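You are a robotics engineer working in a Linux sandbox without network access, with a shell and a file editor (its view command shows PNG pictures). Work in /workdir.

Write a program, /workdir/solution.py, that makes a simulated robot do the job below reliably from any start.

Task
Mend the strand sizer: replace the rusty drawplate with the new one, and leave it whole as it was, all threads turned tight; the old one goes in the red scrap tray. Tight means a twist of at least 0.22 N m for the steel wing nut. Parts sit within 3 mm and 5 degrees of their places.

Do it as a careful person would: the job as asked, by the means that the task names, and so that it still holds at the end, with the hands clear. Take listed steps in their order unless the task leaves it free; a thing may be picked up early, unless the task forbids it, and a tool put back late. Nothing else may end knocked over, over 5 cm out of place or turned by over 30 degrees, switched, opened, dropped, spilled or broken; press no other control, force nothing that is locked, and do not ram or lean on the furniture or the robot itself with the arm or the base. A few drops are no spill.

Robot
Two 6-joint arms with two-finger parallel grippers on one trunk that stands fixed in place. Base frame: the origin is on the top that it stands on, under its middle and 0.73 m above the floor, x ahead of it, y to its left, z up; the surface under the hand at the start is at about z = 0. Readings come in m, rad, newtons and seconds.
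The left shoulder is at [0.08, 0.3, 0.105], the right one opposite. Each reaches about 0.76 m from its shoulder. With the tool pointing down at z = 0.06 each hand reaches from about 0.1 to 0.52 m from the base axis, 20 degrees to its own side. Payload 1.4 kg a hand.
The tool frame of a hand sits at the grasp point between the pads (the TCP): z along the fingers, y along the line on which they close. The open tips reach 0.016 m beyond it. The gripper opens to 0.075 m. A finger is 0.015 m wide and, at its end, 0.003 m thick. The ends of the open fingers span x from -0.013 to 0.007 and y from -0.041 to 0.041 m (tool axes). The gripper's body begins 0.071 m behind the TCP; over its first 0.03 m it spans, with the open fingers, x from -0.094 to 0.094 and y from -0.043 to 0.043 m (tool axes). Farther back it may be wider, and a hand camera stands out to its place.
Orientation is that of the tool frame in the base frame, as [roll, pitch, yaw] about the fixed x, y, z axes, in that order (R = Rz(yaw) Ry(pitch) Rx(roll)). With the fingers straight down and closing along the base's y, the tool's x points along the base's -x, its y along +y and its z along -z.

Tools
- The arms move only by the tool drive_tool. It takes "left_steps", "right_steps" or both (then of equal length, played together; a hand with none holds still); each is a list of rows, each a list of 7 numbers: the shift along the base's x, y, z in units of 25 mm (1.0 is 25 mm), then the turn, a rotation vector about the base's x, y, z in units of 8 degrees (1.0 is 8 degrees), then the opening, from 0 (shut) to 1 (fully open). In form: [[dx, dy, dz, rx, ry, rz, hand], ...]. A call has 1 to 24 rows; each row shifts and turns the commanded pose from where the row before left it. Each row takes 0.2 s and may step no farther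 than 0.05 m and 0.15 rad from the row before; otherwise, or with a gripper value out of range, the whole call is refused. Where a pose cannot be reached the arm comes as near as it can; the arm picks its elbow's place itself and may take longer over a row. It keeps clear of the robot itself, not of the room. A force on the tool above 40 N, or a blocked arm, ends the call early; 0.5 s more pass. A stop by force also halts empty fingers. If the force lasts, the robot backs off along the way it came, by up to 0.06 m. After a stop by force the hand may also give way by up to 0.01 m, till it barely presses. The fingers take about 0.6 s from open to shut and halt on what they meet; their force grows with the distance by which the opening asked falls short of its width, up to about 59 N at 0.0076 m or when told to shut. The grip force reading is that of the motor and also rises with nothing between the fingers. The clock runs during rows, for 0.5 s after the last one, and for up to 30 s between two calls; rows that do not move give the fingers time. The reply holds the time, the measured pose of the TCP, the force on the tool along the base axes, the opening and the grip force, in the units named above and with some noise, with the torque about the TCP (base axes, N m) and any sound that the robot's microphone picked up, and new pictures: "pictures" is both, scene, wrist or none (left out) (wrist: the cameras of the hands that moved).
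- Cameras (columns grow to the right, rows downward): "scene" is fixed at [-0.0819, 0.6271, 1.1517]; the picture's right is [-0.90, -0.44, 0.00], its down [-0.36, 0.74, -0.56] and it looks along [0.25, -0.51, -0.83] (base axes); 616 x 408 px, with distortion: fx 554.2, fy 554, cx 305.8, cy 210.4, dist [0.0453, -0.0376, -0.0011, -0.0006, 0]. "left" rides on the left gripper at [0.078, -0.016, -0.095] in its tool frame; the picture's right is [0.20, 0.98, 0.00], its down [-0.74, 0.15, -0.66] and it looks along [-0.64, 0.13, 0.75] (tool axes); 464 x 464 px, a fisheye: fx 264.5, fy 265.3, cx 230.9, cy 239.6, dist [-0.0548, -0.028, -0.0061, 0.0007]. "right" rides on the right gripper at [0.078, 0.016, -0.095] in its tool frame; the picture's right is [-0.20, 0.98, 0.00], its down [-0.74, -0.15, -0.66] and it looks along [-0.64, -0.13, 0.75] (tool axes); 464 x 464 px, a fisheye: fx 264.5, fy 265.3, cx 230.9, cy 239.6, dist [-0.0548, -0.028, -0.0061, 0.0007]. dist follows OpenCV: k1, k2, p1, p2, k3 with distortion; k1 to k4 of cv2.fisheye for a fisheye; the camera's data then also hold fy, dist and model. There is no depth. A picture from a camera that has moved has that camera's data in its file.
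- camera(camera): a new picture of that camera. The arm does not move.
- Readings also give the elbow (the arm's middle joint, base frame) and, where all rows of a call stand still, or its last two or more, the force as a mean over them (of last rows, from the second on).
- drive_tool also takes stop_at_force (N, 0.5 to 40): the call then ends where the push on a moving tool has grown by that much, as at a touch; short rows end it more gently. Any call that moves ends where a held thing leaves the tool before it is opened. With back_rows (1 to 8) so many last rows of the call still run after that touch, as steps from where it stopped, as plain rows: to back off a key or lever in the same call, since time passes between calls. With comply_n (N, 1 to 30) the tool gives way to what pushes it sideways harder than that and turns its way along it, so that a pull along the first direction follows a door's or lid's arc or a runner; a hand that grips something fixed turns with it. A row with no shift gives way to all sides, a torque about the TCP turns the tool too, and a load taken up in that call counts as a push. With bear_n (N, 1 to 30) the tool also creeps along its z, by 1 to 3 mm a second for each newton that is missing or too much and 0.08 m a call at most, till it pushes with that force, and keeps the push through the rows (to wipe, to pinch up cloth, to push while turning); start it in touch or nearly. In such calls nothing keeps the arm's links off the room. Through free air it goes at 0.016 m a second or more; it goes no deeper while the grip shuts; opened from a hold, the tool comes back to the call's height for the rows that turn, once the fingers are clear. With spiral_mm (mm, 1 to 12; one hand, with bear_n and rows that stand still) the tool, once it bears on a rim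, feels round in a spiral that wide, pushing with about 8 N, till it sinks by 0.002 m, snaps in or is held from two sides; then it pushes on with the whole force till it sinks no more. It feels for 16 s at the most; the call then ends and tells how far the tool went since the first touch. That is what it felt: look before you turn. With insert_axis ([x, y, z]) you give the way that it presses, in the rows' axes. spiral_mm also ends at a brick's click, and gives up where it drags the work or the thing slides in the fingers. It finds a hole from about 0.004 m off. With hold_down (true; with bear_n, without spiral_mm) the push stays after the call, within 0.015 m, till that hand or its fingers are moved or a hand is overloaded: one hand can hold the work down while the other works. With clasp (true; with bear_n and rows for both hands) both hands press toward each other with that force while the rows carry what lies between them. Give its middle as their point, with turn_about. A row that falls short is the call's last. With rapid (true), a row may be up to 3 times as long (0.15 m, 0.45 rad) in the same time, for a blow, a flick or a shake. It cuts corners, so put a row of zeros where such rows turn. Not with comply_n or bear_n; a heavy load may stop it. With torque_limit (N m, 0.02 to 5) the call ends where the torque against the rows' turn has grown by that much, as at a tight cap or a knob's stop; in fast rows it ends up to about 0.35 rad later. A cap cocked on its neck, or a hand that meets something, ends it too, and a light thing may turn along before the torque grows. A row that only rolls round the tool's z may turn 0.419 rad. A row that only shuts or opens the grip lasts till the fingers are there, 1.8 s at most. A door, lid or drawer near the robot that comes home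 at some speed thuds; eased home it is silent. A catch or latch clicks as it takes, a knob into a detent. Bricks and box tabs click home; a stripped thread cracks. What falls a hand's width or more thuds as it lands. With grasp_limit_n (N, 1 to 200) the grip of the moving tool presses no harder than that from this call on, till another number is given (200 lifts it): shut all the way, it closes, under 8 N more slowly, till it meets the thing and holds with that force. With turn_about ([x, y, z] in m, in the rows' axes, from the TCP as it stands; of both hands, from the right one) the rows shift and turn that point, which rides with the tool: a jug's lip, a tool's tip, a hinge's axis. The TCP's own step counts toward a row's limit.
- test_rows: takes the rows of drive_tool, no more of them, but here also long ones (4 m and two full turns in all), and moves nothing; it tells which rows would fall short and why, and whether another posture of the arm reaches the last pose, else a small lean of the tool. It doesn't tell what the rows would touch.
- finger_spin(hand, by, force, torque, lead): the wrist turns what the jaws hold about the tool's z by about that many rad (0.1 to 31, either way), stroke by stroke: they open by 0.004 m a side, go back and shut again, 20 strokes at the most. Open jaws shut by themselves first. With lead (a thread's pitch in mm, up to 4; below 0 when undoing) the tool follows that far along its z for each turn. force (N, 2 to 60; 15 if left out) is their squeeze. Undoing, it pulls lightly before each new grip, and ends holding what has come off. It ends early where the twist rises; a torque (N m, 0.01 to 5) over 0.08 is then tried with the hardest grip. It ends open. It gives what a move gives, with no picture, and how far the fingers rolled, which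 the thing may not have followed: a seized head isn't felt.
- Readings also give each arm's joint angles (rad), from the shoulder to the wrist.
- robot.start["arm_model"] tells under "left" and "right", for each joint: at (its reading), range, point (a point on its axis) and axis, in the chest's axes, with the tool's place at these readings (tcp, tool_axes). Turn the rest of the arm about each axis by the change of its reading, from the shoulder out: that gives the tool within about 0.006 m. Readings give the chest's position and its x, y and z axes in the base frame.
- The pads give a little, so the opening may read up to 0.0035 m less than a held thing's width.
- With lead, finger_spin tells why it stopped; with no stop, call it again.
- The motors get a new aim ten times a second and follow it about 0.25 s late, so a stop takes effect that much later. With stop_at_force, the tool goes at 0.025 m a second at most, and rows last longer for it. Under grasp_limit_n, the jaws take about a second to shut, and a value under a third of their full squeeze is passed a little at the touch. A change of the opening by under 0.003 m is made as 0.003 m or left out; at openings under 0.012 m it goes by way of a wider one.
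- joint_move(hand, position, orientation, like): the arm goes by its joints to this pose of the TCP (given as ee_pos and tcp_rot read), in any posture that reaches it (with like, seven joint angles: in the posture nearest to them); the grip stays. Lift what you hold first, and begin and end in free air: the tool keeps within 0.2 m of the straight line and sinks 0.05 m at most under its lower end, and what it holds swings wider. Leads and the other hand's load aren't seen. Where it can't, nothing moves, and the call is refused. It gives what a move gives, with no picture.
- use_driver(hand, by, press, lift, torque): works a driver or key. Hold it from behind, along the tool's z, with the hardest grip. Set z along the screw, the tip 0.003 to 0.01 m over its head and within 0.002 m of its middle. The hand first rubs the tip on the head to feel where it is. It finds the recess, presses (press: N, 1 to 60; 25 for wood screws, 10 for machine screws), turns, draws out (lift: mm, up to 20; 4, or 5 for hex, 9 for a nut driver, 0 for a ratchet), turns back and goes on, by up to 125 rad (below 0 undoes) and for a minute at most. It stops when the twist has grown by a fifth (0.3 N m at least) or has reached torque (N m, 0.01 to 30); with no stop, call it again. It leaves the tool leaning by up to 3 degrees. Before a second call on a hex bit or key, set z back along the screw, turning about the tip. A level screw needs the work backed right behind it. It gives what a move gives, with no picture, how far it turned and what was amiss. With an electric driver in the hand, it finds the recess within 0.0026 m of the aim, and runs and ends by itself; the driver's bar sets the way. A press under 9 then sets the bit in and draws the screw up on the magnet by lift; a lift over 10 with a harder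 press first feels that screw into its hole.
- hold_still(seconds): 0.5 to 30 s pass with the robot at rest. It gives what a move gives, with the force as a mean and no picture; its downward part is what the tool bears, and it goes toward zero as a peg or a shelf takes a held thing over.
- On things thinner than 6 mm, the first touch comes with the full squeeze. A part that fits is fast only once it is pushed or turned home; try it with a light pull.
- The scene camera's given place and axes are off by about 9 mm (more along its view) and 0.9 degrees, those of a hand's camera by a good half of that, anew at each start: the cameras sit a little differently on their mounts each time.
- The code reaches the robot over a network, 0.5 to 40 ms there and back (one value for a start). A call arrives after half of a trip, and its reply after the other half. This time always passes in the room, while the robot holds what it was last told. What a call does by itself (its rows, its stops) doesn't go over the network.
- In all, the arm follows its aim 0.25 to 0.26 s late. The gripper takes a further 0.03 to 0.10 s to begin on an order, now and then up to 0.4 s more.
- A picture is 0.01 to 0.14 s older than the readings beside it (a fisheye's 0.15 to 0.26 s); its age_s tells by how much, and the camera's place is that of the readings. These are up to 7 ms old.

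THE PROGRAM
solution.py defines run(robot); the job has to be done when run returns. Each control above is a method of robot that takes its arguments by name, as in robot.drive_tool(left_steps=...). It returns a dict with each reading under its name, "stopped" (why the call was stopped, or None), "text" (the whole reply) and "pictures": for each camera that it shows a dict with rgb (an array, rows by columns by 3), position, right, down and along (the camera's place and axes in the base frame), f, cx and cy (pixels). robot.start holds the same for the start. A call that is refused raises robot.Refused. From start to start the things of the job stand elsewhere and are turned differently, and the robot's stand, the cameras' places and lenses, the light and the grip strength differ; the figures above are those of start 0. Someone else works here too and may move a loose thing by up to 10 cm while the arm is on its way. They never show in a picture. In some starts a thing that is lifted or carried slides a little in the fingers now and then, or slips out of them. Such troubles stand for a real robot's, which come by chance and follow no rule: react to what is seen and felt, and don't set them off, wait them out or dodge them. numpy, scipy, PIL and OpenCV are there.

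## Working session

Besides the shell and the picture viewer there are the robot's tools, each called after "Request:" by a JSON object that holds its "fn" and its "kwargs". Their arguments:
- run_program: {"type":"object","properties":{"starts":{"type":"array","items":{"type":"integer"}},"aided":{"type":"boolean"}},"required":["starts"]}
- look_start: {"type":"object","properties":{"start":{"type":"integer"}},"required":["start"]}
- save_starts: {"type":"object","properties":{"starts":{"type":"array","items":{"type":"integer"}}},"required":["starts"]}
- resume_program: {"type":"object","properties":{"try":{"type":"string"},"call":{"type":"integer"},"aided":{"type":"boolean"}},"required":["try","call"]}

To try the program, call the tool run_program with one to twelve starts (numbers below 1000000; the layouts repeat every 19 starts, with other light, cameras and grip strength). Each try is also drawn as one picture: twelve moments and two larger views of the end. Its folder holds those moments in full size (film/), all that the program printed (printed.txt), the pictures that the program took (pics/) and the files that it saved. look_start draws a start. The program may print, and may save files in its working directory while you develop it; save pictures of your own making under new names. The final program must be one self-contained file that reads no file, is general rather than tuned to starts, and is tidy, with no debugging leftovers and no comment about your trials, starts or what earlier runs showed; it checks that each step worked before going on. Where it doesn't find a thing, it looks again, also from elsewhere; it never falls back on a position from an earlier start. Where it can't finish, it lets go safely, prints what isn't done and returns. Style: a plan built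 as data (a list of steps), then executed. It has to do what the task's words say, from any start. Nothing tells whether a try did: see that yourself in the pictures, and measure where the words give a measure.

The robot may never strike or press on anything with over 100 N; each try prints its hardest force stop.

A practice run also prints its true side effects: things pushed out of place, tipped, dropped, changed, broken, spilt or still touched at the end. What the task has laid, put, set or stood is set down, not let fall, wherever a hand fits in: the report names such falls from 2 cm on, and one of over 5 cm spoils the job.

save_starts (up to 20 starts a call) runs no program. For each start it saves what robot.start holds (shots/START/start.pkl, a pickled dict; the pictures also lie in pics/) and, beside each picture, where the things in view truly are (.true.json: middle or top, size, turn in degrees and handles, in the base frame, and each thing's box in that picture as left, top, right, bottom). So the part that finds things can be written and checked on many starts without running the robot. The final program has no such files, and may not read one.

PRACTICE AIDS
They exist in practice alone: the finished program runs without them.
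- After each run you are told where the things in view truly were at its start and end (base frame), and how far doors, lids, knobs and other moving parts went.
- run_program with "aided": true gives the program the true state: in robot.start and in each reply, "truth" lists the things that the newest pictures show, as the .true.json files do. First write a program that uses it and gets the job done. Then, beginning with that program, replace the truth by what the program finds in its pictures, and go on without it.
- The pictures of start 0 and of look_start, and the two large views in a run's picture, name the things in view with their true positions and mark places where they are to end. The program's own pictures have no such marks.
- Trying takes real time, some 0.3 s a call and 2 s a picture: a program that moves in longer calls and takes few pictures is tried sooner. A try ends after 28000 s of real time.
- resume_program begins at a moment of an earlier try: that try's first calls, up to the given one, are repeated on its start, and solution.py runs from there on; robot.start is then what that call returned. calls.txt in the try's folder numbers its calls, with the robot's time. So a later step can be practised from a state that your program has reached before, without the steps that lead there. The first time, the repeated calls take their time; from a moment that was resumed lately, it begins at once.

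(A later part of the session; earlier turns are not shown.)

```bash
cd /workdir && cat src/c_view.py && cat src/d_things.py
```

```text
from b_solids import *  # dev


# ---------------------------------------------------------------- pictures

CELL, SPAN = 2.5 * MM, 0.55
GRID = np.stack(np.meshgrid(*[np.arange(-SPAN, SPAN, CELL)] * 2, [0.0]), axis=-1)[:, :, 0]


class View:
    """One picture with its lens. `pose` and `doubt` tell where the camera was, `blinds` what is in its way."""

    def __init__(self, shot):
        self.fisheye = shot.get("model") == "fisheye"
        self.focal = np.array([shot["f"], shot.get("fy", shot["f"])])
        self.centre = np.array([shot["cx"], shot["cy"]])
        self.dist = np.array(shot.get("dist", np.zeros(5)), float)
        axes = np.column_stack([shot["right"], shot["down"], shot["along"]])
        self.read = pose(shot["position"], Rotation.from_matrix(axes).as_matrix())
        self.pose, self.doubt, self.blinds = self.read, spread(10 * MM, DEG), []
        self.rgb = np.asarray(shot["rgb"], np.float32)
        self.size = np.array(self.rgb.shape[1::-1])
        lit = (cv2.blur(self.rgb.max(2), (5, 5)) > 14).astype(np.uint8)
        rim = cv2.convexHull(cv2.findNonZero(lit))
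        self.field = cv2.erode(cv2.fillConvexPoly(np.zeros_like(lit), rim, 1), np.ones((11, 11), np.uint8),
                               borderValue=0)
        self.rgb *= 110 / np.median(self.rgb[self.field > 0])
        logs = np.log(cv2.GaussianBlur(self.rgb, (0, 0), 0.8) + 8)
        self.tint = np.dstack([logs[..., 0] - logs[..., 1], logs[..., 2] - logs[..., 1]])
        self.tint -= np.median(self.tint[self.field > 0], axis=0).clip(-0.15, 0.15)
        self.smooth = cv2.GaussianBlur(self.rgb, (0, 0), 0.6)

    def project(self, points):
        """Pixels of points that are given in the camera's frame."""
        k, flat, depth = self.dist, points[..., :2], points[..., 2:]
        if self.fisheye:
            radius = np.linalg.norm(flat, axis=-1, keepdims=True) + 1e-12
            angle = np.minimum(np.arctan2(radius, depth), 1.3)
            flat = flat / radius * angle * np.polyval([*k[3::-1], 1], angle ** 2)
        else:
            flat = flat / np.maximum(depth, 1e-3)
            square = np.minimum((flat ** 2).sum(-1, keepdims=True), 1)
            flat = (flat * (np.polyval([k[4], k[1], k[0], 1], square) + 2 * (flat @ k[[3, 2]])[..., None])
                    + square * k[[3, 2]])
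        return flat * self.focal + self.centre

    def rays(self, pixels):
        undo = cv2.fisheye.undistortPoints if self.fisheye else cv2.undistortPoints
        flat = undo(((pixels - self.centre) / self.focal).reshape(-1, 1, 2), np.eye(3), self.dist)
        return unit(np.column_stack([flat.reshape(-1, 2), np.ones(len(flat))]))

    @staticmethod
    def sample(image, pixels):
        grid = pixels.reshape(-1, pixels.shape[-2], 2).astype(np.float32)
        values = cv2.remap(image, grid, None, cv2.INTER_LINEAR, borderMode=cv2.BORDER_REPLICATE)
        return values.reshape(pixels.shape[:-1] + image.shape[2:])

    def shows(self, pixels):
        return (self.sample(self.field, pixels) > 0) & (abs(pixels / self.size - 0.5) < 0.495).all(-1)

    def coloured(self, colour):
        """Which pixels have one of the bright colours."""
        tint = np.array(TINT[colour])
        share = self.tint @ tint / (tint @ tint)
        aside = abs(self.tint @ (tint[::-1] * [1, -1])) / (tint @ tint)
        return ((share > 0.5) & (aside < 0.3 * share + 0.05)).astype(np.uint8)

    def among(self, things):
        """The shapes that may be in the way, with their poses in the camera's frame."""
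        return self.blinds + [(thing.shape, inv(self.pose) @ thing.place) for thing in things]

    def overhead(self, image, height=0.0):
        """An image of this view, laid on a level plane and seen from above, on the cells of GRID."""
        seen = carry(inv(self.pose), GRID + EZ * height)
        pixels = self.project(seen)
        return self.sample(image, pixels) * (self.shows(pixels) & (seen[..., 2] > 0.5 * np.linalg.norm(seen, axis=-1)))


def cast(things, rays):
    """Depth and colour of what rays from the camera meet; things are (shape, pose in the camera's frame)."""
    depth, colour = np.full(len(rays), np.inf), np.zeros(len(rays), int)
    for shape, place in things:
        reach, piece = shape.cast(inv(place)[:3, 3], rays @ place[:3, :3])
        colour = np.where(reach < depth, shape.colour[piece], colour)
        depth = np.minimum(depth, reach)
    return depth, colour


class Outline:
    """Points on the edges of a shape that the camera should see, and the colours on their two sides."""

    def __init__(self, view, shape, place, others=(), most=1000, margin=3.0):
        edges, share = shape.outline(inv(place)[:3, 3], 2.5 / view.focal[0], most)
        a, b = shape.corners[shape.ends[edges, 0]], shape.corners[shape.ends[edges, 1]]
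        points = a + share[:, None] * (b - a)
        seen = carry(place, points)
        pixels = view.project(seen)
        along = unit(view.project(carry(place, points + 0.2 * MM * unit(b - a))) - pixels)
        across = along[:, ::-1] * [-1, 1]
        keep = view.shows(pixels) & (seen[:, 2] > 0.01) if len(edges) else np.zeros(0, bool)
        colours = np.zeros((2, len(edges)), int)
        if keep.any():
            things, distance = [(shape, place), *others], np.linalg.norm(seen, axis=1)
            keep &= cast(things, unit(seen))[0] > distance - 0.5 * MM
            for side, sign in enumerate((-1, 1)):
                colours[side] = cast(things, view.rays(pixels + sign * 1.2 * across))[1]
                if others:
                    keep &= cast(others, view.rays(pixels + sign * margin * across))[0] > distance - 6 * MM
        self.view, self.edges, self.share = view, edges[keep], share[keep]
        self.points, self.across, self.colours = points[keep], across[keep], colours[:, keep]
        mirror = (self.colours == COLOURS.index("steel")).any(0)
        self.step = (TINTS[self.colours[1]] - TINTS[self.colours[0]]) * ~mirror[:, None]
        black = self.colours == COLOURS.index("black")
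        self.rise = black[0] * 1.0 - black[1]
        self.border = self.colours[0] != self.colours[1]

    def pixels(self, place):
        return self.view.project(carry(place, self.points))

    def profile(self, image, pixels, offsets):
        along = self.across[:, ::-1] * [-1, 1]
        line = pixels[:, None] + offsets[:, None] * self.across[:, None]
        return sum(self.view.sample(image, line + t * along[:, None]) for t in (-1.3, 0, 1.3)) / 3

    def evidence(self, pixels, reach):
        """For offsets across each edge point: how much the picture there looks like that edge (0 to 1)."""
        offsets = np.arange(-reach - 2, reach + 2.1, 0.5)
        rgb, tint = (self.profile(image, pixels, offsets) for image in (self.view.smooth, self.view.tint))
        slope = rgb[:, 6:-2] - rgb[:, 2:-6]
        level = (rgb[:, 8:] + rgb[:, :-8]).mean(2) / 2
        contrast = np.linalg.norm(slope, axis=2) / (level + 30)
        score = contrast / (contrast + 0.25)
        size = np.linalg.norm(self.step, axis=1)
        agree = ((tint[:, 8:] - tint[:, :-8]) * self.step[:, None]).sum(2) / (size[:, None] ** 2 + 1e-6)
        score = np.where(size[:, None] > 0.2, (0.4 + 0.6 * score) * (agree * 1.6).clip(0, 1), 0.8 * score)
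        score *= (self.rise[:, None] * slope.sum(2) >= 0) | (size[:, None] > 0.2)
        return offsets[4:-4], score, contrast

    def find(self, pixels, reach):
        """Offset (px) of the picture's edge from each point, and the trust in it."""
        offsets, score, contrast = self.evidence(pixels, reach + 0.5)
        peak = (contrast[:, 1:-1] >= contrast[:, :-2]) & (contrast[:, 1:-1] > contrast[:, 2:])
        merit = peak * score[:, 1:-1] * np.exp(-0.5 * (offsets[1:-1] / (0.8 * reach)) ** 2)
        rows, best = np.arange(len(pixels)), merit.argmax(1) + 1
        before, at, after = (contrast[rows, best + k] for k in (-1, 0, 1))
        fine = (0.25 * (before - after) / np.minimum(before - 2 * at + after, -1e-6)).clip(-0.25, 0.25)
        trust = np.where(merit.max(1) > 0, ((score[rows, best] - 0.12) / 0.4).clip(0, 1), 0)
        return offsets[best] + fine, trust

    def slopes(self, place):
        """How each point's offset changes with a small motion of the shape in its own frame."""
        here = self.pixels(place)
        return np.column_stack([((self.pixels(place @ motion(d)) - here) * self.across).sum(1)
                                for d in np.eye(6) * 1e-5]) / 1e-5


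class Fit:
    """Moves a shape till its edges lie on the picture's. `doubt` is the covariance of its pose (own frame)."""

    def __init__(self, view, shape, place, doubt, others=(), reaches=(8, 5, 3, 2, 1.5)):
        start, stiff = place, np.linalg.inv(doubt)
        self.place, self.info, self.match, self.firm, self.count = place, np.zeros((6, 6)), 0.0, 0.0, 0
        for reach in reaches:
            self.outline = line = Outline(view, shape, place, others, margin=min(reach, 4) + 1)
            if len(line.points) < 8:
                return
            found, trust = line.find(line.pixels(place), reach)
            slopes, astray = line.slopes(place), six_of(inv(start) @ place)
            step = np.zeros(6)
            for scale in np.maximum(reach * np.array([0.7, 0.5, 0.35, 0.25, 0.25]), 0.45):
                weight = trust / (1 + ((found - slopes @ step) / scale) ** 2) ** 2 / max(1.5, reach) ** 2
                info = slopes.T @ (weight[:, None] * slopes)
                step = np.linalg.solve(info + stiff, slopes.T @ (weight * found) - stiff @ astray)
            place = place @ motion(step)
        self.miss, self.trust = found - slopes @ step, trust
        self.good = (abs(self.miss) < 0.9) & (trust > 0.2)
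        self.place, self.info, self.count = place, info, int(self.good.sum())
        self.match = self.good[line.border].mean() if line.border.any() else 0.0
        pull = slopes[line.border, :3] ** 2
        self.firm = (self.good[line.border] @ pull / (pull.sum(0) + 1e-3 * pull.sum() + 1e-9)).min()


def spread(shift, turn):
    return np.diag(np.r_[np.broadcast_to(shift, 3), np.broadcast_to(turn, 3)] ** 2)


def adjoint(frame):
    """Maps a small motion given in `frame` to the same motion given in its parent."""
    turn, out = frame[:3, :3], np.zeros((6, 6))
    out[:3, :3] = out[3:, 3:] = turn
    out[:3, 3:] = np.cross(frame[:3, 3], turn.T).T
    return out


def moved_doubt(frame, doubt):
    return adjoint(frame) @ doubt @ adjoint(frame).T


def likeness(line, places, width=None):
    """How well an outline lies on the picture at each of many poses; the closer the poses, the finer the test."""
    view = line.view
    pixels = view.project(np.einsum("nij,mj->nmi", places[:, :3, :3], line.points) + places[:, None, :3, 3])
    width = width or np.clip(0.5 * (pixels * line.across).sum(2).std(0).mean(), 1.5, 9)
    out, back = pixels + width * line.across, pixels - width * line.across
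    size = (line.step ** 2).sum(1)
    tinted = size > 0.04
    score = np.zeros(pixels.shape[:2])
    if tinted.any():
        change = view.sample(view.tint, out[:, tinted]) - view.sample(view.tint, back[:, tinted])
        score[:, tinted] = (1.4 * (change * line.step[tinted]).sum(2) / size[tinted]).clip(0, 1)
    if not tinted.all():
        a, b = (view.sample(view.smooth, side[:, ~tinted]).mean(2) for side in (out, back))
        change = (a - b) / ((a + b) / 2 + 30)
        change = np.where(line.rise[~tinted] != 0, change * line.rise[~tinted], 0.6 * abs(change)).clip(0)
        score[:, ~tinted] = change / (change + 0.15)
    return score.mean(1)


def search(sights, shape, doubt, rounds=5, tries=900):
    """A rough correction of a pose with a wide doubt: random ones are drawn ever closer round the best of the last draw.

    A sight is a view, the shape's pose in the frame of its camera, and the other things in that frame.
    """
    chance = np.random.default_rng(0)
    stiff, mean, scatter = np.linalg.inv(doubt), np.zeros(6), doubt
    for _ in range(rounds):
        lines = [(Outline(view, shape, place @ motion(mean), others, most=400), place) for view, place, others in sights]
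        lines = [(line, place) for line, place in lines if len(line.points) >= 8]
        if not lines:
            break
        for _ in range(2):
            sixes = mean + chance.standard_normal((tries, 6)) @ np.linalg.cholesky(scatter).T
            moves = np.tile(np.eye(4), (tries, 1, 1))
            moves[:, :3, 3], moves[:, :3, :3] = sixes[:, :3], rot(sixes[:, 3:])
            score = np.mean([likeness(line, place @ moves) for line, place in lines], axis=0)
            best = sixes[np.argsort(0.002 * ((sixes @ stiff) * sixes).sum(1) - score)[:tries // 25]]
            mean, scatter = best[:tries // 75].mean(0), 1.3 * np.cov(best.T) + 1e-4 * doubt
    return motion(mean)
from c_view import *  # dev


# ---------------------------------------------------------------- the things of the job (mm)
# The sizer's frame serves as the room's: its origin is on the bench under the sizer's middle, y runs along the
# clamp bar to the left, z up. A loose part's origin is the middle of its underside.

STUD_Y, STUD_TOP, POST_TOP, THREAD_TOP, PITCH = 74 * MM, 125 * MM, 80 * MM, 117.5 * MM, 1.25 * MM
TIP = 15.5 * MM


def chamfered(x, y, z, cut):
    return box(both(x), both(y - cut), (z,)) + box(both(x - cut), both(y), (z,))


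def placed(pieces, place):
    return [(carry(place, np.array(corners) * MM) / MM, colour) for corners, colour in pieces]


FRAME = [(box(both(44.8), both(124.9), (1.5, 22.2)), "wood")]
FRAME += [(box(both(16.8), (47 * s, 91.7 * s), (22.2, 80)), "wood") for s in (-1, 1)]
STUDS = [(drum(4, (80, 122), 74 * s, 12) + drum(2.7, (125,), 74 * s, 12), "steel") for s in (-1, 1)]
BAR = [(box(both(17), both(91.9), (0, 16)), "green")]
COLLAR = [(drum(11, (0, 14.2)), "brass")]
WING = [(8, 3.4), (10.9, 2.9), (17.2, 5.7), (24.5, 16.2), (21.3, 22.9), (13.7, 20.7), (8, 10)]
NUT = [(drum(9.45, (0, 11.3)), "steel")]
NUT += [([(r * s, y, z) for r, z in WING for y in both(1.5)], "steel") for s in (-1, 1)]
OLD_PLATE, NEW_PLATE = ([(box(both(1.5), both(55), (0, 55)), colour)] for colour in ("rust", "steel"))
RACK = [(box(both(24.9), both(75), (0, 5)), "wood")]
RACK += [(box((2 * s, 13.8 * s), both(57.7), (5, 20.5)), "wood") for s in (-1, 1)]
RACKED = pose(EZ * 6 * MM)
TRAY = [(box(both(58), both(83), (0, 4)), "red")]
TRAY += [(box((57 * s, 60 * s), both(84), (0, 30)), "red") for s in (-1, 1)]
TRAY += [(box(both(60), (82 * s, 85 * s), (0, 30)), "red") for s in (-1, 1)]
TRAY_HULL = [(chamfered(57.7, 83, 1, 7) + chamfered(60.1, 84.6, 28, 7), "red")]
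LEAFLET = [(box(both(96.5 * (1 - z / 270)), both(210), (z, z + 30)), "grey") for z in range(0, 270, 30)]
ROBOT = [(drum(48, (0, 70)), "black"), (drum(26, (70, 600)), "black")]
ROBOT += [(box((15, 105), (255 * s, 345 * s), (0, 240)), "black") for s in (-1, 1)]
ROBOT += [(box((22, 98), (198 * s, 402 * s), (0, 5)), "black") for s in (-1, 1)]

# A finger's cross-sections in the tool's frame: z, x from, x to, y from, y to.
FINGER = np.array([(15.4, -6.7, 5.1, 0, 2.9), (-10.7, -29.2, 5.1, 0.6, 7.35), (-54.4, -61.6, 5.5, 3.6, 25.1)])
PALM = Shape((box((-90, 15), both(75), (-130, -50)), "black"))


def finger_cuts(gap, side, sections=FINGER):
    return [box((a, b), side * (gap / MM / 2 + np.array([c, d])), (z,)) for z, a, b, c, d in sections]


def fingers(gap):
    cuts = [finger_cuts(gap, side) for side in (-1, 1)]
    return Shape(*[(finger[k] + finger[k + 1], "black") for finger in cuts for k in (0, 1)])


def finger_edges(gap):
    """Points along the edges of the fingers' ends."""
    return np.vstack([np.linspace(*finger_cuts(gap, side)[:2], 20).reshape(-1, 3) for side in (-1, 1)]) * MM


def hand_points(gap):
    """Points all over the hand, in the tool's frame: the fingers with a wide berth, its body, wrist and camera."""
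    points = []
    for t in np.linspace(0, 1, 9):
        ys = gap / MM / 2 + np.array([3.6 * t, 2.9 + 24 * t])
        points += box(np.linspace(-6.7 - 87.3 * t, 5.3, 2 + int(4 * t)), (*ys, *-ys), (15.4 - 81.4 * t,))
    points += box(np.linspace(-94, 7, 6), np.linspace(-50, 50, 6), (-66,))
    points += box((-94, -44, 7), (-50, 0, 50), np.arange(-100, -230, -30))
    points += box((35, 62, 92), (-30, 0, 30), (-82, -115))
    return np.array(points) * MM


class Thing:
    """Something on the bench: its shape, how it looks, and its pose if that is known."""

    def __init__(self, name, pieces, place=None, looks=None):
        self.name, self.pieces, self.place = name, pieces, place
        self.shape, self.looks, self.colour = Shape(*pieces), Shape(*(looks or pieces)), pieces[0][1]
        self.low, self.high = (np.array([edge(corners, axis=0) for corners, _ in pieces]) * MM for edge in (np.min, np.max))
        self.size, self.middle = self.high.max(0) - self.low.min(0), (self.high.max(0) + self.low.min(0)) / 2
        # A nut mirrors what is round it and has thin wings: less of it shows, and only at the right turn.
        self.likeness, self.wobble = (0.42, np.arange(-20, 21, 10) * DEG) if pieces is NUT else (0.6, [0])

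    def distance(self, points):
        """How far points are from the boxes round the thing's pieces."""
        inside = carry(inv(self.place), points)[..., None, :]
        return np.linalg.norm(inside - inside.clip(self.low, self.high), axis=-1).min(-1)

    def doubt(self, place, shift, turn, rise, tip=0.2 * DEG):
        """The doubt of a pose on a level top, in the thing's own frame."""
        return moved_doubt(pose(self.middle, inv(place)), spread(np.array([shift, shift, rise]), np.array([tip, tip, turn])))

    def laid(self, turn):
        """The pose in which the thing, turned like this, touches a level top with its middle over the origin."""
        corners = carry(pose(turn=turn), self.shape.corners - self.middle)
        return pose(-EZ * corners[:, 2].min(), turn) @ pose(-self.middle)


class Grasp:
    """The tool's pose in a part's frame, and the part's width there. A makeshift grasp only serves to set it up."""

    def __init__(self, tool, width, makeshift=0.0, spare=21 * MM):
        self.tool, self.width, self.makeshift, self.opening = tool, width, makeshift, min(width + spare, 0.075)


class Part(Thing):
    """A part that belongs at `home`, sinks to `seat` by its weight, and is free once its underside is above `entry`.

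    `rests` are the ways in which it can lie: a turn, and after how many degrees round the vertical it looks the same.
    `pinches` are for a part that lies anyhow: the line on which the fingers close, a point on it, the width there,
    and how far the fingertips go beyond that line.
    """

    def __init__(self, name, pieces, bores, home, entry, grasps, rests, pinches):
        super().__init__(name, pieces, pose(home), pieces + bores)
        self.home, self.entry, self.grasps, self.rests, self.pinches = pose(home), entry, grasps, rests, pinches
        self.seat, self.mounted, self.fell = self.home, True, False
        self.round, self.thin = self.size.max() < 0.06, self.size.min() < 0.005
        corners = self.shape.corners
        self.points = np.linspace(corners, corners * (1, -1, 1), 1 if self.round else 15).reshape(-1, 3)

    def lowest(self, place):
        return carry(place, self.shape.corners)[:, 2].min()

    def off_seat(self):
        """How far the part is from its seat, whichever way round it is."""
        middle = np.linalg.norm(carry(self.place, self.middle) - carry(self.seat, self.middle))
        turn = slant(self.place) if self.round else max(slant(self.place), abs(self.place[1, 0]))
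        return middle + turn * self.size.max() / 2

    def makeshifts(self):
        """Grasps from above for the part as it lies."""
        down = -self.place[2, :3]
        for rank, (across, at, width, deepest) in enumerate(self.pinches):
            along = unit(down - across * (across @ down))
            for way, pitch, short in product((-1, 1), (0, -15, 15, -30, 30), np.linspace(0, max(deepest, 2), 4)):
                z = rot(across * pitch * DEG) @ along
                tool = pose(at + z * ((deepest - short) * MM - TIP), np.column_stack([np.cross(way * across, z), way * across, z]))
                if z @ down > 0.72 and not self.shape.holds(carry(tool, finger_edges((width + 1) * MM))).any():
                    for spare in (21, 9):
                        cost = 2 + 0.6 * rank + 0.015 * abs(pitch) + 0.3 * short + 0.04 * (21 - spare)
                        yield Grasp(tool, width * MM, cost, spare * MM)


def grasps_across(hold, width):
    """Grasps across a long part: at its middle or a little aside, upright or leaning along it."""
    return [Grasp(downward((0, -way * aside * MM, hold), way * np.pi / 2, lean * DEG, way * np.pi / 2), width)
            for way in (-1, 1) for aside in (0, 15) for lean in (-10, -5, 0, 5, 10, 15)]


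def nut(name, y):
    grasps = [Grasp(downward(EZ * 19.5 * MM, yaw), 19 * MM) for yaw in (0, np.pi)]
    rests = [(np.eye(3), 180), (rot(EX * 121 * DEG), 360)]
    rests += [(rot(EX * 90 * DEG) @ rot(EZ * roll * DEG), 360) for roll in (-19, 0, 19)]
    pinches = [(EZ, EZ * 5.6 * MM, 11.3, -0.5), (EX, EZ * 16.2 * MM, 49, 8)]
    part = Part(name, NUT, [(drum(4.1, (-0.1, 11.4)), "black")], (0, y, 110 * MM), STUD_TOP, grasps, rests, pinches)
    part.place, part.seat = part.home @ spin(np.pi / 2), pose((0, y, THREAD_TOP))
    return part


def collar(name, y):
    grasps = [Grasp(downward(EZ * 18.5 * MM, yaw * DEG), 21.4 * MM) for yaw in range(0, 360, 30)]
    rests = [(np.eye(3), 1), (rot(EX * 90 * DEG), 180)]
    pinches = [(EZ, EZ * 7.1 * MM, 14.2, -0.5), (EX, EZ * 7.1 * MM, 21.4, 6)]
    return Part(name, COLLAR, [], (0, y, 96 * MM), STUD_TOP, grasps, rests, pinches)


def bar(name):
    bores = [(drum(4.5, (-0.1, 16.1), y), "black") for y in both(74)]
    rests = [(np.eye(3), 180), (rot(EY * 90 * DEG), 180)]
    pinches = [(across, np.array([0, y, 8]) * MM, width, depth)
               for y in (0, -30, 30) for across, width, depth in ((EX, 34, 5), (EZ, 16, 0))]
    return Part(name, BAR, bores, (0, 0, POST_TOP), STUD_TOP, grasps_across(19.5 * MM, 34 * MM), rests, pinches)


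def plate(name, pieces):
    rests = [(np.eye(3), 180), (rot(EY * 90 * DEG), 180)]
    pinches = [(EZ, np.array([0, y, 27.5]) * MM, 55, 4.5) for y in (0, -25, 25)]
    return Part(name, pieces, [], (0, 0, 24.3 * MM), POST_TOP, grasps_across(50 * MM, 3 * MM), rests, pinches)
```

```bash
cd /workdir && cat src/head.txt && cat src/a_geom.py && cat src/b_solids.py && cat src/e_arm.py
```

```text
"""Mend the strand sizer: swap its rusty drawplate for the new one, and put the old one in the scrap tray.

The job is the list PLAN at the end of this file. Things are found by fitting simple solids to the edges in the
hand cameras' pictures. The sizer serves as a landmark, from which each arm learns how far off its readings are.
"""
from contextlib import suppress
from copy import copy
from itertools import chain, product

import cv2
import numpy as np
from scipy.spatial import ConvexHull
from scipy.spatial.transform import Rotation

MM = 0.001
DEG = np.pi / 180
EX, EY, EZ = np.eye(3)


# ---------------------------------------------------------------- rigid motions

def rot(vector):
    return Rotation.from_rotvec(np.array(vector, float)).as_matrix()


def rotvec(matrix):
    return Rotation.from_matrix(matrix[:3, :3]).as_rotvec()


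def pose(at=(0, 0, 0), turn=None):
    out = np.eye(4)
    out[:3, 3] = at
    if turn is not None:
        out[:3, :3] = turn[:3, :3]
    return out


def inv(frame):
    return pose(-frame[:3, :3].T @ frame[:3, 3], frame[:3, :3].T)


def carry(frame, points):
    return np.asarray(points, float) @ frame[:3, :3].T + frame[:3, 3]


def motion(six):
    """The rigid motion of a shift and a rotation vector."""
    return pose(six[:3], rot(six[3:]))


def six_of(frame):
    return np.r_[frame[:3, 3], rotvec(frame)]


def spin(angle):
    return pose(turn=rot(EZ * angle))


def shifted(frame, by):
    return pose(frame[:3, 3] + by, frame)


def unit(vector):
    return vector / (np.linalg.norm(vector, axis=-1, keepdims=True) + 1e-12)


def wrap(angle, period=2 * np.pi):
    return (angle + period / 2) % period - period / 2


def slant(frame):
    """The angle between a frame's z and the vertical."""
    return np.arccos(min(abs(frame[2, 2]), 1))


def upright(place):
    """A pose turned the shortest way till its z points up."""
    axis = np.cross(place[:3, 2], EZ)
    return pose(place[:3, 3], rot(unit(axis) * np.arccos(place[2, 2].clip(-1, 1))) @ place[:3, :3])


def levelled(tool):
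    """A tool pose turned about its own x till the fingers close along a level line."""
    return tool @ pose(turn=rot(EX * np.arctan2(tool[2, 1], -tool[2, 2])))


def heading(vector):
    return np.arctan2(vector[1], vector[0])


def tilt(lean, toward):
    """The turn that makes downward fingers lean toward a heading."""
    return rot(lean * np.array([np.sin(toward), -np.cos(toward), 0]))


def downward(at, yaw, lean=0.0, toward=0.0):
    """A tool pose with the fingers down and the camera looking along `yaw`; the fingers may lean."""
    return pose(at, tilt(lean, toward) @ rot(EZ * yaw) @ np.diag([-1.0, 1, -1]))
from a_geom import *  # dev


# ---------------------------------------------------------------- solids

# Colours as (log red/green, log blue/green), which shadows hardly change.
TINT = {"grey": (0, 0), "steel": (0, 0), "black": (0, 0), "wood": (0.26, -0.45), "green": (-0.45, -0.30),
        "brass": (0.25, -1.20), "rust": (0.80, -0.55), "red": (1.05, -0.10)}
COLOURS = list(TINT)
TINTS = np.array(list(TINT.values()), float)


class Shape:
    """A rigid thing made of convex pieces, each given by its corners (mm) and its colour."""

    def __init__(self, *pieces):
        self.pieces = pieces
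        planes, starts, ends, sides, owner = [], [], [], [], []
        count = 0
        for index, (corners, _) in enumerate(pieces):
            hull = ConvexHull(np.asarray(corners, float) * MM)
            starts.append(sum(map(len, planes)))
            planes.append(np.unique(hull.equations.round(7), axis=0))
            for face, others in enumerate(hull.neighbors):
                for k, other in enumerate(others):
                    normals = hull.equations[[face, other], :3]
                    if other > face and normals[0] @ normals[1] < 0.99999:
                        ends.append(np.delete(hull.simplices[face], k) + count)
                        sides.append(normals)
                        owner.append(index)
            count += len(corners)
        self.corners = np.vstack([corners for corners, _ in pieces]) * MM
        self.planes, self.starts = np.vstack(planes), np.array(starts)
        self.ends, self.sides, self.owner = np.array(ends), np.array(sides), np.array(owner)
        self.sharp = (self.sides[:, 0] * self.sides[:, 1]).sum(1) < 0.6
        self.colour = np.array([COLOURS.index(colour) for _, colour in pieces])

    def cast(self, eye, rays):
        """How far each ray goes before it meets the shape, and the piece that it meets."""
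        slope = rays @ self.planes[:, :3].T
        reach = -(self.planes[:, :3] @ eye + self.planes[:, 3]) / np.where(abs(slope) < 1e-9, 1e-9, slope)
        enter = np.maximum.reduceat(np.where(slope < 0, reach, -np.inf), self.starts, axis=1)
        leave = np.minimum.reduceat(np.where(slope >= 0, reach, np.inf), self.starts, axis=1)
        depth = np.where((enter < leave) & (enter > 0), enter, np.inf)
        return depth.min(1), depth.argmin(1)

    def holds(self, points):
        """Which points are inside the shape."""
        return (np.maximum.reduceat(points @ self.planes[:, :3].T + self.planes[:, 3], self.starts, axis=1) < 0).any(1)

    def outline(self, eye, spacing, most):
        """Sample the edges that face the eye, at least `spacing` rad apart: edge numbers and shares along them."""
        a, b = self.corners[self.ends[:, 0]], self.corners[self.ends[:, 1]]
        facing = (self.sides * (eye - a)[:, None]).sum(2) > 0
        drawn = np.flatnonzero((facing[:, 0] != facing[:, 1]) | (self.sharp & facing[:, 0]))
        seen = np.linalg.norm(unit(a - eye) - unit(b - eye), axis=1)[drawn]
        counts = np.ceil(seen / max(spacing, seen.sum() / most) - 0.25).astype(int)
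        edges = np.repeat(drawn, counts)
        order = np.arange(len(edges)) - np.repeat(np.cumsum(counts) - counts, counts)
        return edges, (order + 0.5) / np.repeat(counts, counts)


def box(xs, ys, zs):
    return [(x, y, z) for x in xs for y in ys for z in zs]


def drum(radius, zs, y=0.0, sides=16):
    angles = np.arange(sides) * 2 * np.pi / sides
    return [(radius * np.cos(a), y + radius * np.sin(a), z) for z in zs for a in angles]


def both(size):
    return -size, size
from d_things import *  # dev


# ---------------------------------------------------------------- the arms

MOST_ROLL = 150 * DEG


class Trouble(Exception):
    """A step did not come out as it should."""


class Chain:
    """The joints of one arm, as the robot describes them."""

    USED = [0, 1, 3, 4, 5, 6]

    def __init__(self, model, chest):
        self.zero, self.range = (np.array(model[key])[self.USED] for key in ("at", "range"))
        self.points = carry(chest, np.array(model["point"])[self.USED])
        self.axes = unit(np.array(model["axis"])[self.USED] @ chest[:3, :3].T)
        self.tool = chest @ pose(model["tcp"], Rotation.from_matrix(np.transpose(model["tool_axes"])).as_matrix())

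    def forward(self, angles):
        """The tool's pose, and how it moves with each joint."""
        frame, axes, points = np.eye(4), [], []
        for turn, axis, point in zip(rot(self.axes * (angles - self.zero)[:, None]), self.axes, self.points):
            axes.append(frame[:3, :3] @ axis)
            points.append(carry(frame, point))
            frame = frame @ pose(point - turn @ point, turn)
        frame = frame @ self.tool
        return frame, np.hstack([np.cross(axes, frame[:3, 3] - points), axes]).T

    def inverse(self, goal, angles):
        for _ in range(40):
            frame, rates = self.forward(angles)
            miss = np.r_[goal[:3, 3] - frame[:3, 3], rotvec(goal[:3, :3] @ frame[:3, :3].T)]
            if abs(miss).max() < 2e-5:
                return angles
            step = np.linalg.solve(rates.T @ rates + 1e-6 * np.eye(6), rates.T @ miss)
            angles = angles + step * min(1, 0.4 / abs(step).max())
        return None

    def leeway(self, angles):
        return -1.0 if angles is None else min((angles - self.range[:, 0]).min(), (self.range[:, 1] - angles).min())


class Arm:
    """One arm. It learns from its pictures how its true pose in the sizer's frame differs from its readings."""

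    STAND, OFFSET, SAG, MOUNT, PLAY = slice(0, 6), slice(6, 12), slice(12, 15), slice(15, 21), slice(21, 27)
    PLAY_SIZE = np.array([0.15, 0.12, 0.2, 0.3, 0.3, 0.3]) * DEG

    def __init__(self, robot, side):
        start = robot.start
        self.robot, self.side, self.stand = robot, side, pose()
        self.chain = Chain(start["arm_model"][side], pose(start["chest position"], np.transpose(start["chest axes"])))
        self.state = np.zeros(27)
        self.state[self.SAG] = 0.0, 0.09, 0.0
        self.doubt = np.diag(np.r_[np.zeros(6), np.full(6, 2 * DEG), np.full(3, 0.05), np.full(3, 4.5 * MM),
                                   np.full(3, 0.35 * DEG), self.PLAY_SIZE] ** 2)
        self.angles = np.array(start[side + "_joint angles"])[Chain.USED]
        self.take(start)
        self.aim, self.grip = self.reading, 1.0
        self.load, self.grasp, self.held, self.resting = None, None, None, False
        self.mount = inv(self.reading) @ View(start["pictures"][side]).read

    # ---- where the hand is

    def anchor(self, sizer, doubt):
        """From now on, reckon in the frame of the sizer, which has about this pose in the base frame."""
        self.stand = inv(sizer)
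        self.doubt[self.STAND, self.STAND] = doubt

    def take(self, reply):
        """Note the readings of a reply."""
        side = self.side
        self.reply = reply
        self.reading = pose(reply[side + "_ee_pos"], Rotation.from_euler("xyz", reply[side + "_tcp_rot"]).as_matrix())
        self.gap = reply[side + "_finger_gap"]
        self.force = self.stand[:3, :3] @ reply[side + "_wrist_force"]
        self.torque = self.stand[:3, :3] @ reply[side + "_ft_torque"]
        rough = np.array(reply[side + "_joint angles"])[Chain.USED]
        exact = self.chain.inverse(self.reading, rough)
        angles = rough if exact is None else exact
        kept = np.ones(27)
        kept[self.PLAY] = np.exp(-abs(angles - self.angles) / 0.25 - 0.02)
        self.state, self.doubt = kept * self.state, np.outer(kept, kept) * self.doubt
        self.doubt[self.PLAY, self.PLAY] += np.diag((1 - kept[self.PLAY] ** 2) * self.PLAY_SIZE ** 2)
        self.angles = angles

    def bend(self, state, angles):
        """How far the joints truly are from their readings."""
        levers = -self.chain.forward(angles)[1][2, 1:4]
        return state[self.OFFSET] + state[self.PLAY] + np.r_[0, state[self.SAG] * (levers - 0.15), 0, 0]

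    def tool_at(self, state, angles):
        return motion(state[self.STAND]) @ self.stand @ self.chain.forward(angles + self.bend(state, angles))[0]

    def camera_at(self, state):
        return self.tool_at(state, self.angles) @ motion(state[self.MOUNT]) @ self.mount

    def hand_at(self, state):
        """The tool's pose in the camera's frame."""
        return inv(motion(state[self.MOUNT]) @ self.mount)

    tool = property(lambda self: self.tool_at(self.state, self.angles))
    camera = property(lambda self: self.camera_at(self.state))
    hand = property(lambda self: self.hand_at(self.state))
    shoulder = property(lambda self: carry(motion(self.state[self.STAND]) @ self.stand, self.chain.points[0]))

    def rates(self, predict, state):
        back = inv(predict(state))
        return np.column_stack([six_of(back @ predict(state + d)) for d in np.eye(27) * 1e-5]) / 1e-5

    def expect(self, predict):
        """A pose that follows from the state, and its doubt."""
        rates = self.rates(predict, self.state)
        return predict(self.state), rates @ self.doubt @ rates.T + spread(0.1 * MM, 0.03 * DEG)

    def learn(self, predict, fit):
        """Correct the state by a pose that was measured in a picture."""
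        noise = np.linalg.inv(fit.info + np.linalg.inv(spread(0.1, 1.0))) + spread(0.1 * MM, 0.03 * DEG)
        state = self.state
        for _ in range(3):
            rates = self.rates(predict, state)
            gain = self.doubt @ rates.T @ np.linalg.inv(rates @ self.doubt @ rates.T + noise)
            state = self.state + gain @ (six_of(inv(predict(state)) @ fit.place) + rates @ (state - self.state))
        doubt = self.doubt - gain @ rates @ self.doubt
        self.state, self.doubt = state, (doubt + doubt.T) / 2

    # ---- moving

    def azimuth(self, point):
        return heading(np.asarray(point) - self.shoulder)

    def polar(self, tool):
        """A tool pose as azimuth and radius round the shoulder, roll, and the two parts of its lean."""
        azimuth, lean = self.azimuth(tool[:3, 3]), np.cross(-EZ, tool[:3, 2])
        lean = unit(lean) * slant(tool)
        roll = wrap(heading(rot(-lean) @ -tool[:3, 0]) - azimuth)
        return np.array([azimuth, np.linalg.norm((tool[:3, 3] - self.shoulder)[:2]), roll, *lean[:2]])

    def at_polar(self, height, azimuth, radius, roll=0.0, *lean):
        at = np.r_[self.shoulder[:2] + radius * np.array([np.cos(azimuth), np.sin(azimuth)]), height]
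        return pose(at, rot([*(lean or (0, 0)), 0]) @ downward(at, azimuth + roll)[:3, :3])

    def drawn_in(self, height, azimuth, roll):
        """A pose close to the shoulder; azimuth and roll count toward the robot's middle."""
        inward = 1 if self.side == "right" else -1
        return self.at_polar(height, heading(self.stand[:3, 0]) + inward * azimuth, 0.2, inward * roll)

    def solve(self, goal):
        """The joint readings at which the tool truly has this pose, or None."""
        azimuth, _, roll = self.polar(goal)[:3]
        seed = np.array([(azimuth - heading(self.stand[:3, 0])) * np.sign(self.chain.axes[0, 2]), 0.1, 1.7, 1.2,
                         np.pi / 2, roll * np.sign(self.chain.axes[5, 2])])
        true = self.chain.inverse(inv(motion(self.state[self.STAND]) @ self.stand) @ goal, seed)
        return None if true is None else true - self.bend(self.state, true - self.bend(self.state, true))

    def eased(self, goal):
        """A pose, leaning outward no more than it takes to reach it, and the joint readings for it."""
        lean, (outward, radius, roll) = 0.0, self.polar(goal)[:3]
        while lean < 30 * DEG and abs(roll) < MOST_ROLL and radius < 0.6:
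            leaning = pose(goal[:3, 3], tilt(lean, outward) @ goal[:3, :3])
            angles = self.solve(leaning)
            lack = 0.02 - self.chain.leeway(angles)
            if lack <= 0:
                return leaning, angles
            lean += min(0.45 * lack + 0.1 * DEG, 6 * DEG)
        raise Trouble(f"the {self.side} arm does not reach a pose")

    def strain(self, goal):
        """The lean that the arm would have to add to reach a pose, and more if the wrist is rolled near its end."""
        try:
            leaning, angles = self.eased(goal)
            return np.linalg.norm(rotvec(leaning @ inv(goal))) + 0.3 * max(0, abs(angles[5]) + 0.15 - self.chain.range[5, 1])
        except Trouble:
            return np.inf

    def aim_for(self, goal):
        return self.chain.forward(self.eased(goal)[1])[0]

    def drive(self, aims, grips=None, picture=False, **options):
        """Play commanded poses, one a row. Tells why the call stopped, or None."""
        grips = grips or [self.grip] * len(aims)
        for first in range(0, len(aims), 24):
            rows, at = [], self.aim
            for aim, grip in zip(aims[first:first + 24], grips[first:]):
                step = np.r_[aim[:3, 3] - at[:3, 3], rotvec(aim @ inv(at))].round(4)  # the robot takes no finer steps
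                at = pose(at[:3, 3] + step[:3], rot(step[3:]) @ at[:3, :3])
                rows.append([*(step[:3] / 0.025), *(step[3:] / (8 * DEG)), float(grip)])
            shots = {"pictures": "wrist"} if picture and first + 24 >= len(aims) else {}
            self.take(self.robot.drive_tool(**{self.side + "_steps": rows}, **shots, **options))
            self.grip = rows[-1][6]
            cut = self.reply["stopped"] or "out of reach" in self.reply["text"]
            self.aim = self.reading if cut else at
            if self.load and self.gap < max(self.grasp.width - 5.5 * MM, 0.7 * MM):
                lost, self.load.fell, self.load = self.load, True, None
                raise Trouble(f"the {lost.name} has slipped out of the fingers")
            if cut:
                return self.reply["stopped"] or "out of reach"
        return None

    @staticmethod
    def line(start, end, stride):
        """Commanded poses on the straight way between two. A mere roll may go in longer rows."""
        shift, turn = end[:3, 3] - start[:3, 3], rotvec(end @ inv(start))
        way, angle = np.linalg.norm(shift), np.linalg.norm(turn)
        off_axis = np.linalg.norm(np.cross(turn, start[:3, 2]))
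        count = min(max(way / stride, angle / 0.145), max(way / (1.3 * MM), angle / 0.41, off_axis / (2 * DEG)))
        count = max(1, int(np.ceil(count)))
        return [pose(start[:3, 3] + shift * t, rot(turn * t) @ start[:3, :3]) for t in np.arange(1, count + 1) / count]

    def way(self, start, goals, stride=0.035):
        aims = [start]
        for goal in goals:
            aims += self.line(aims[-1], self.aim_for(goal), stride)
        return aims[1:]

    def move(self, *goals, stride=0.035, **options):
        return self.drive(self.way(self.aim, goals, stride), **options)

    def creep(self, goal, stride=0.01, **options):
        """A short move that allows for how far the soft joints now trail their command."""
        lag = (self.aim[:3, 3] - self.reading[:3, 3]).clip(-3 * MM, 3 * MM)
        twist = rotvec(self.aim @ inv(self.reading)).clip(-DEG, DEG)
        aim = self.aim_for(goal)
        return self.drive(self.line(self.aim, pose(aim[:3, 3] + lag, rot(twist) @ aim[:3, :3]), stride), **options)

    def reckon_anew(self):
        """In free air the tool is close to its command. If it seems far off, a stop has changed the command."""
        if np.linalg.norm(six_of(inv(self.aim) @ self.reading) * np.repeat([1, 0.1], 3)) > 5 * MM:
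            self.aim = self.reading

    def miss(self, goal):
        """How far the tool is from a pose, with 1 rad counted as 0.06 m."""
        return np.linalg.norm(six_of(inv(self.eased(goal)[0]) @ self.tool) * np.repeat([1, 0.06], 3))

    def settle(self, goal, within=0.7 * MM):
        for _ in range(5):
            if self.miss(goal) < within:
                return
            self.unhindered(self.creep(goal))

    def unhindered(self, stopped):
        if stopped:
            raise Trouble(f"the {self.side} arm was stopped: {stopped}")

    def relax(self):
        """Take the command back to where the tool is, so that it presses on nothing."""
        self.drive(self.line(self.aim, self.reading, 0.01))

    def open(self, *gaps, **options):
        return self.drive([self.aim] * len(gaps), [np.clip(gap / 0.075, 0, 1) for gap in gaps], **options)

    def picture(self):
        return View(self.robot.camera(camera=self.side)["pictures"][self.side])
```

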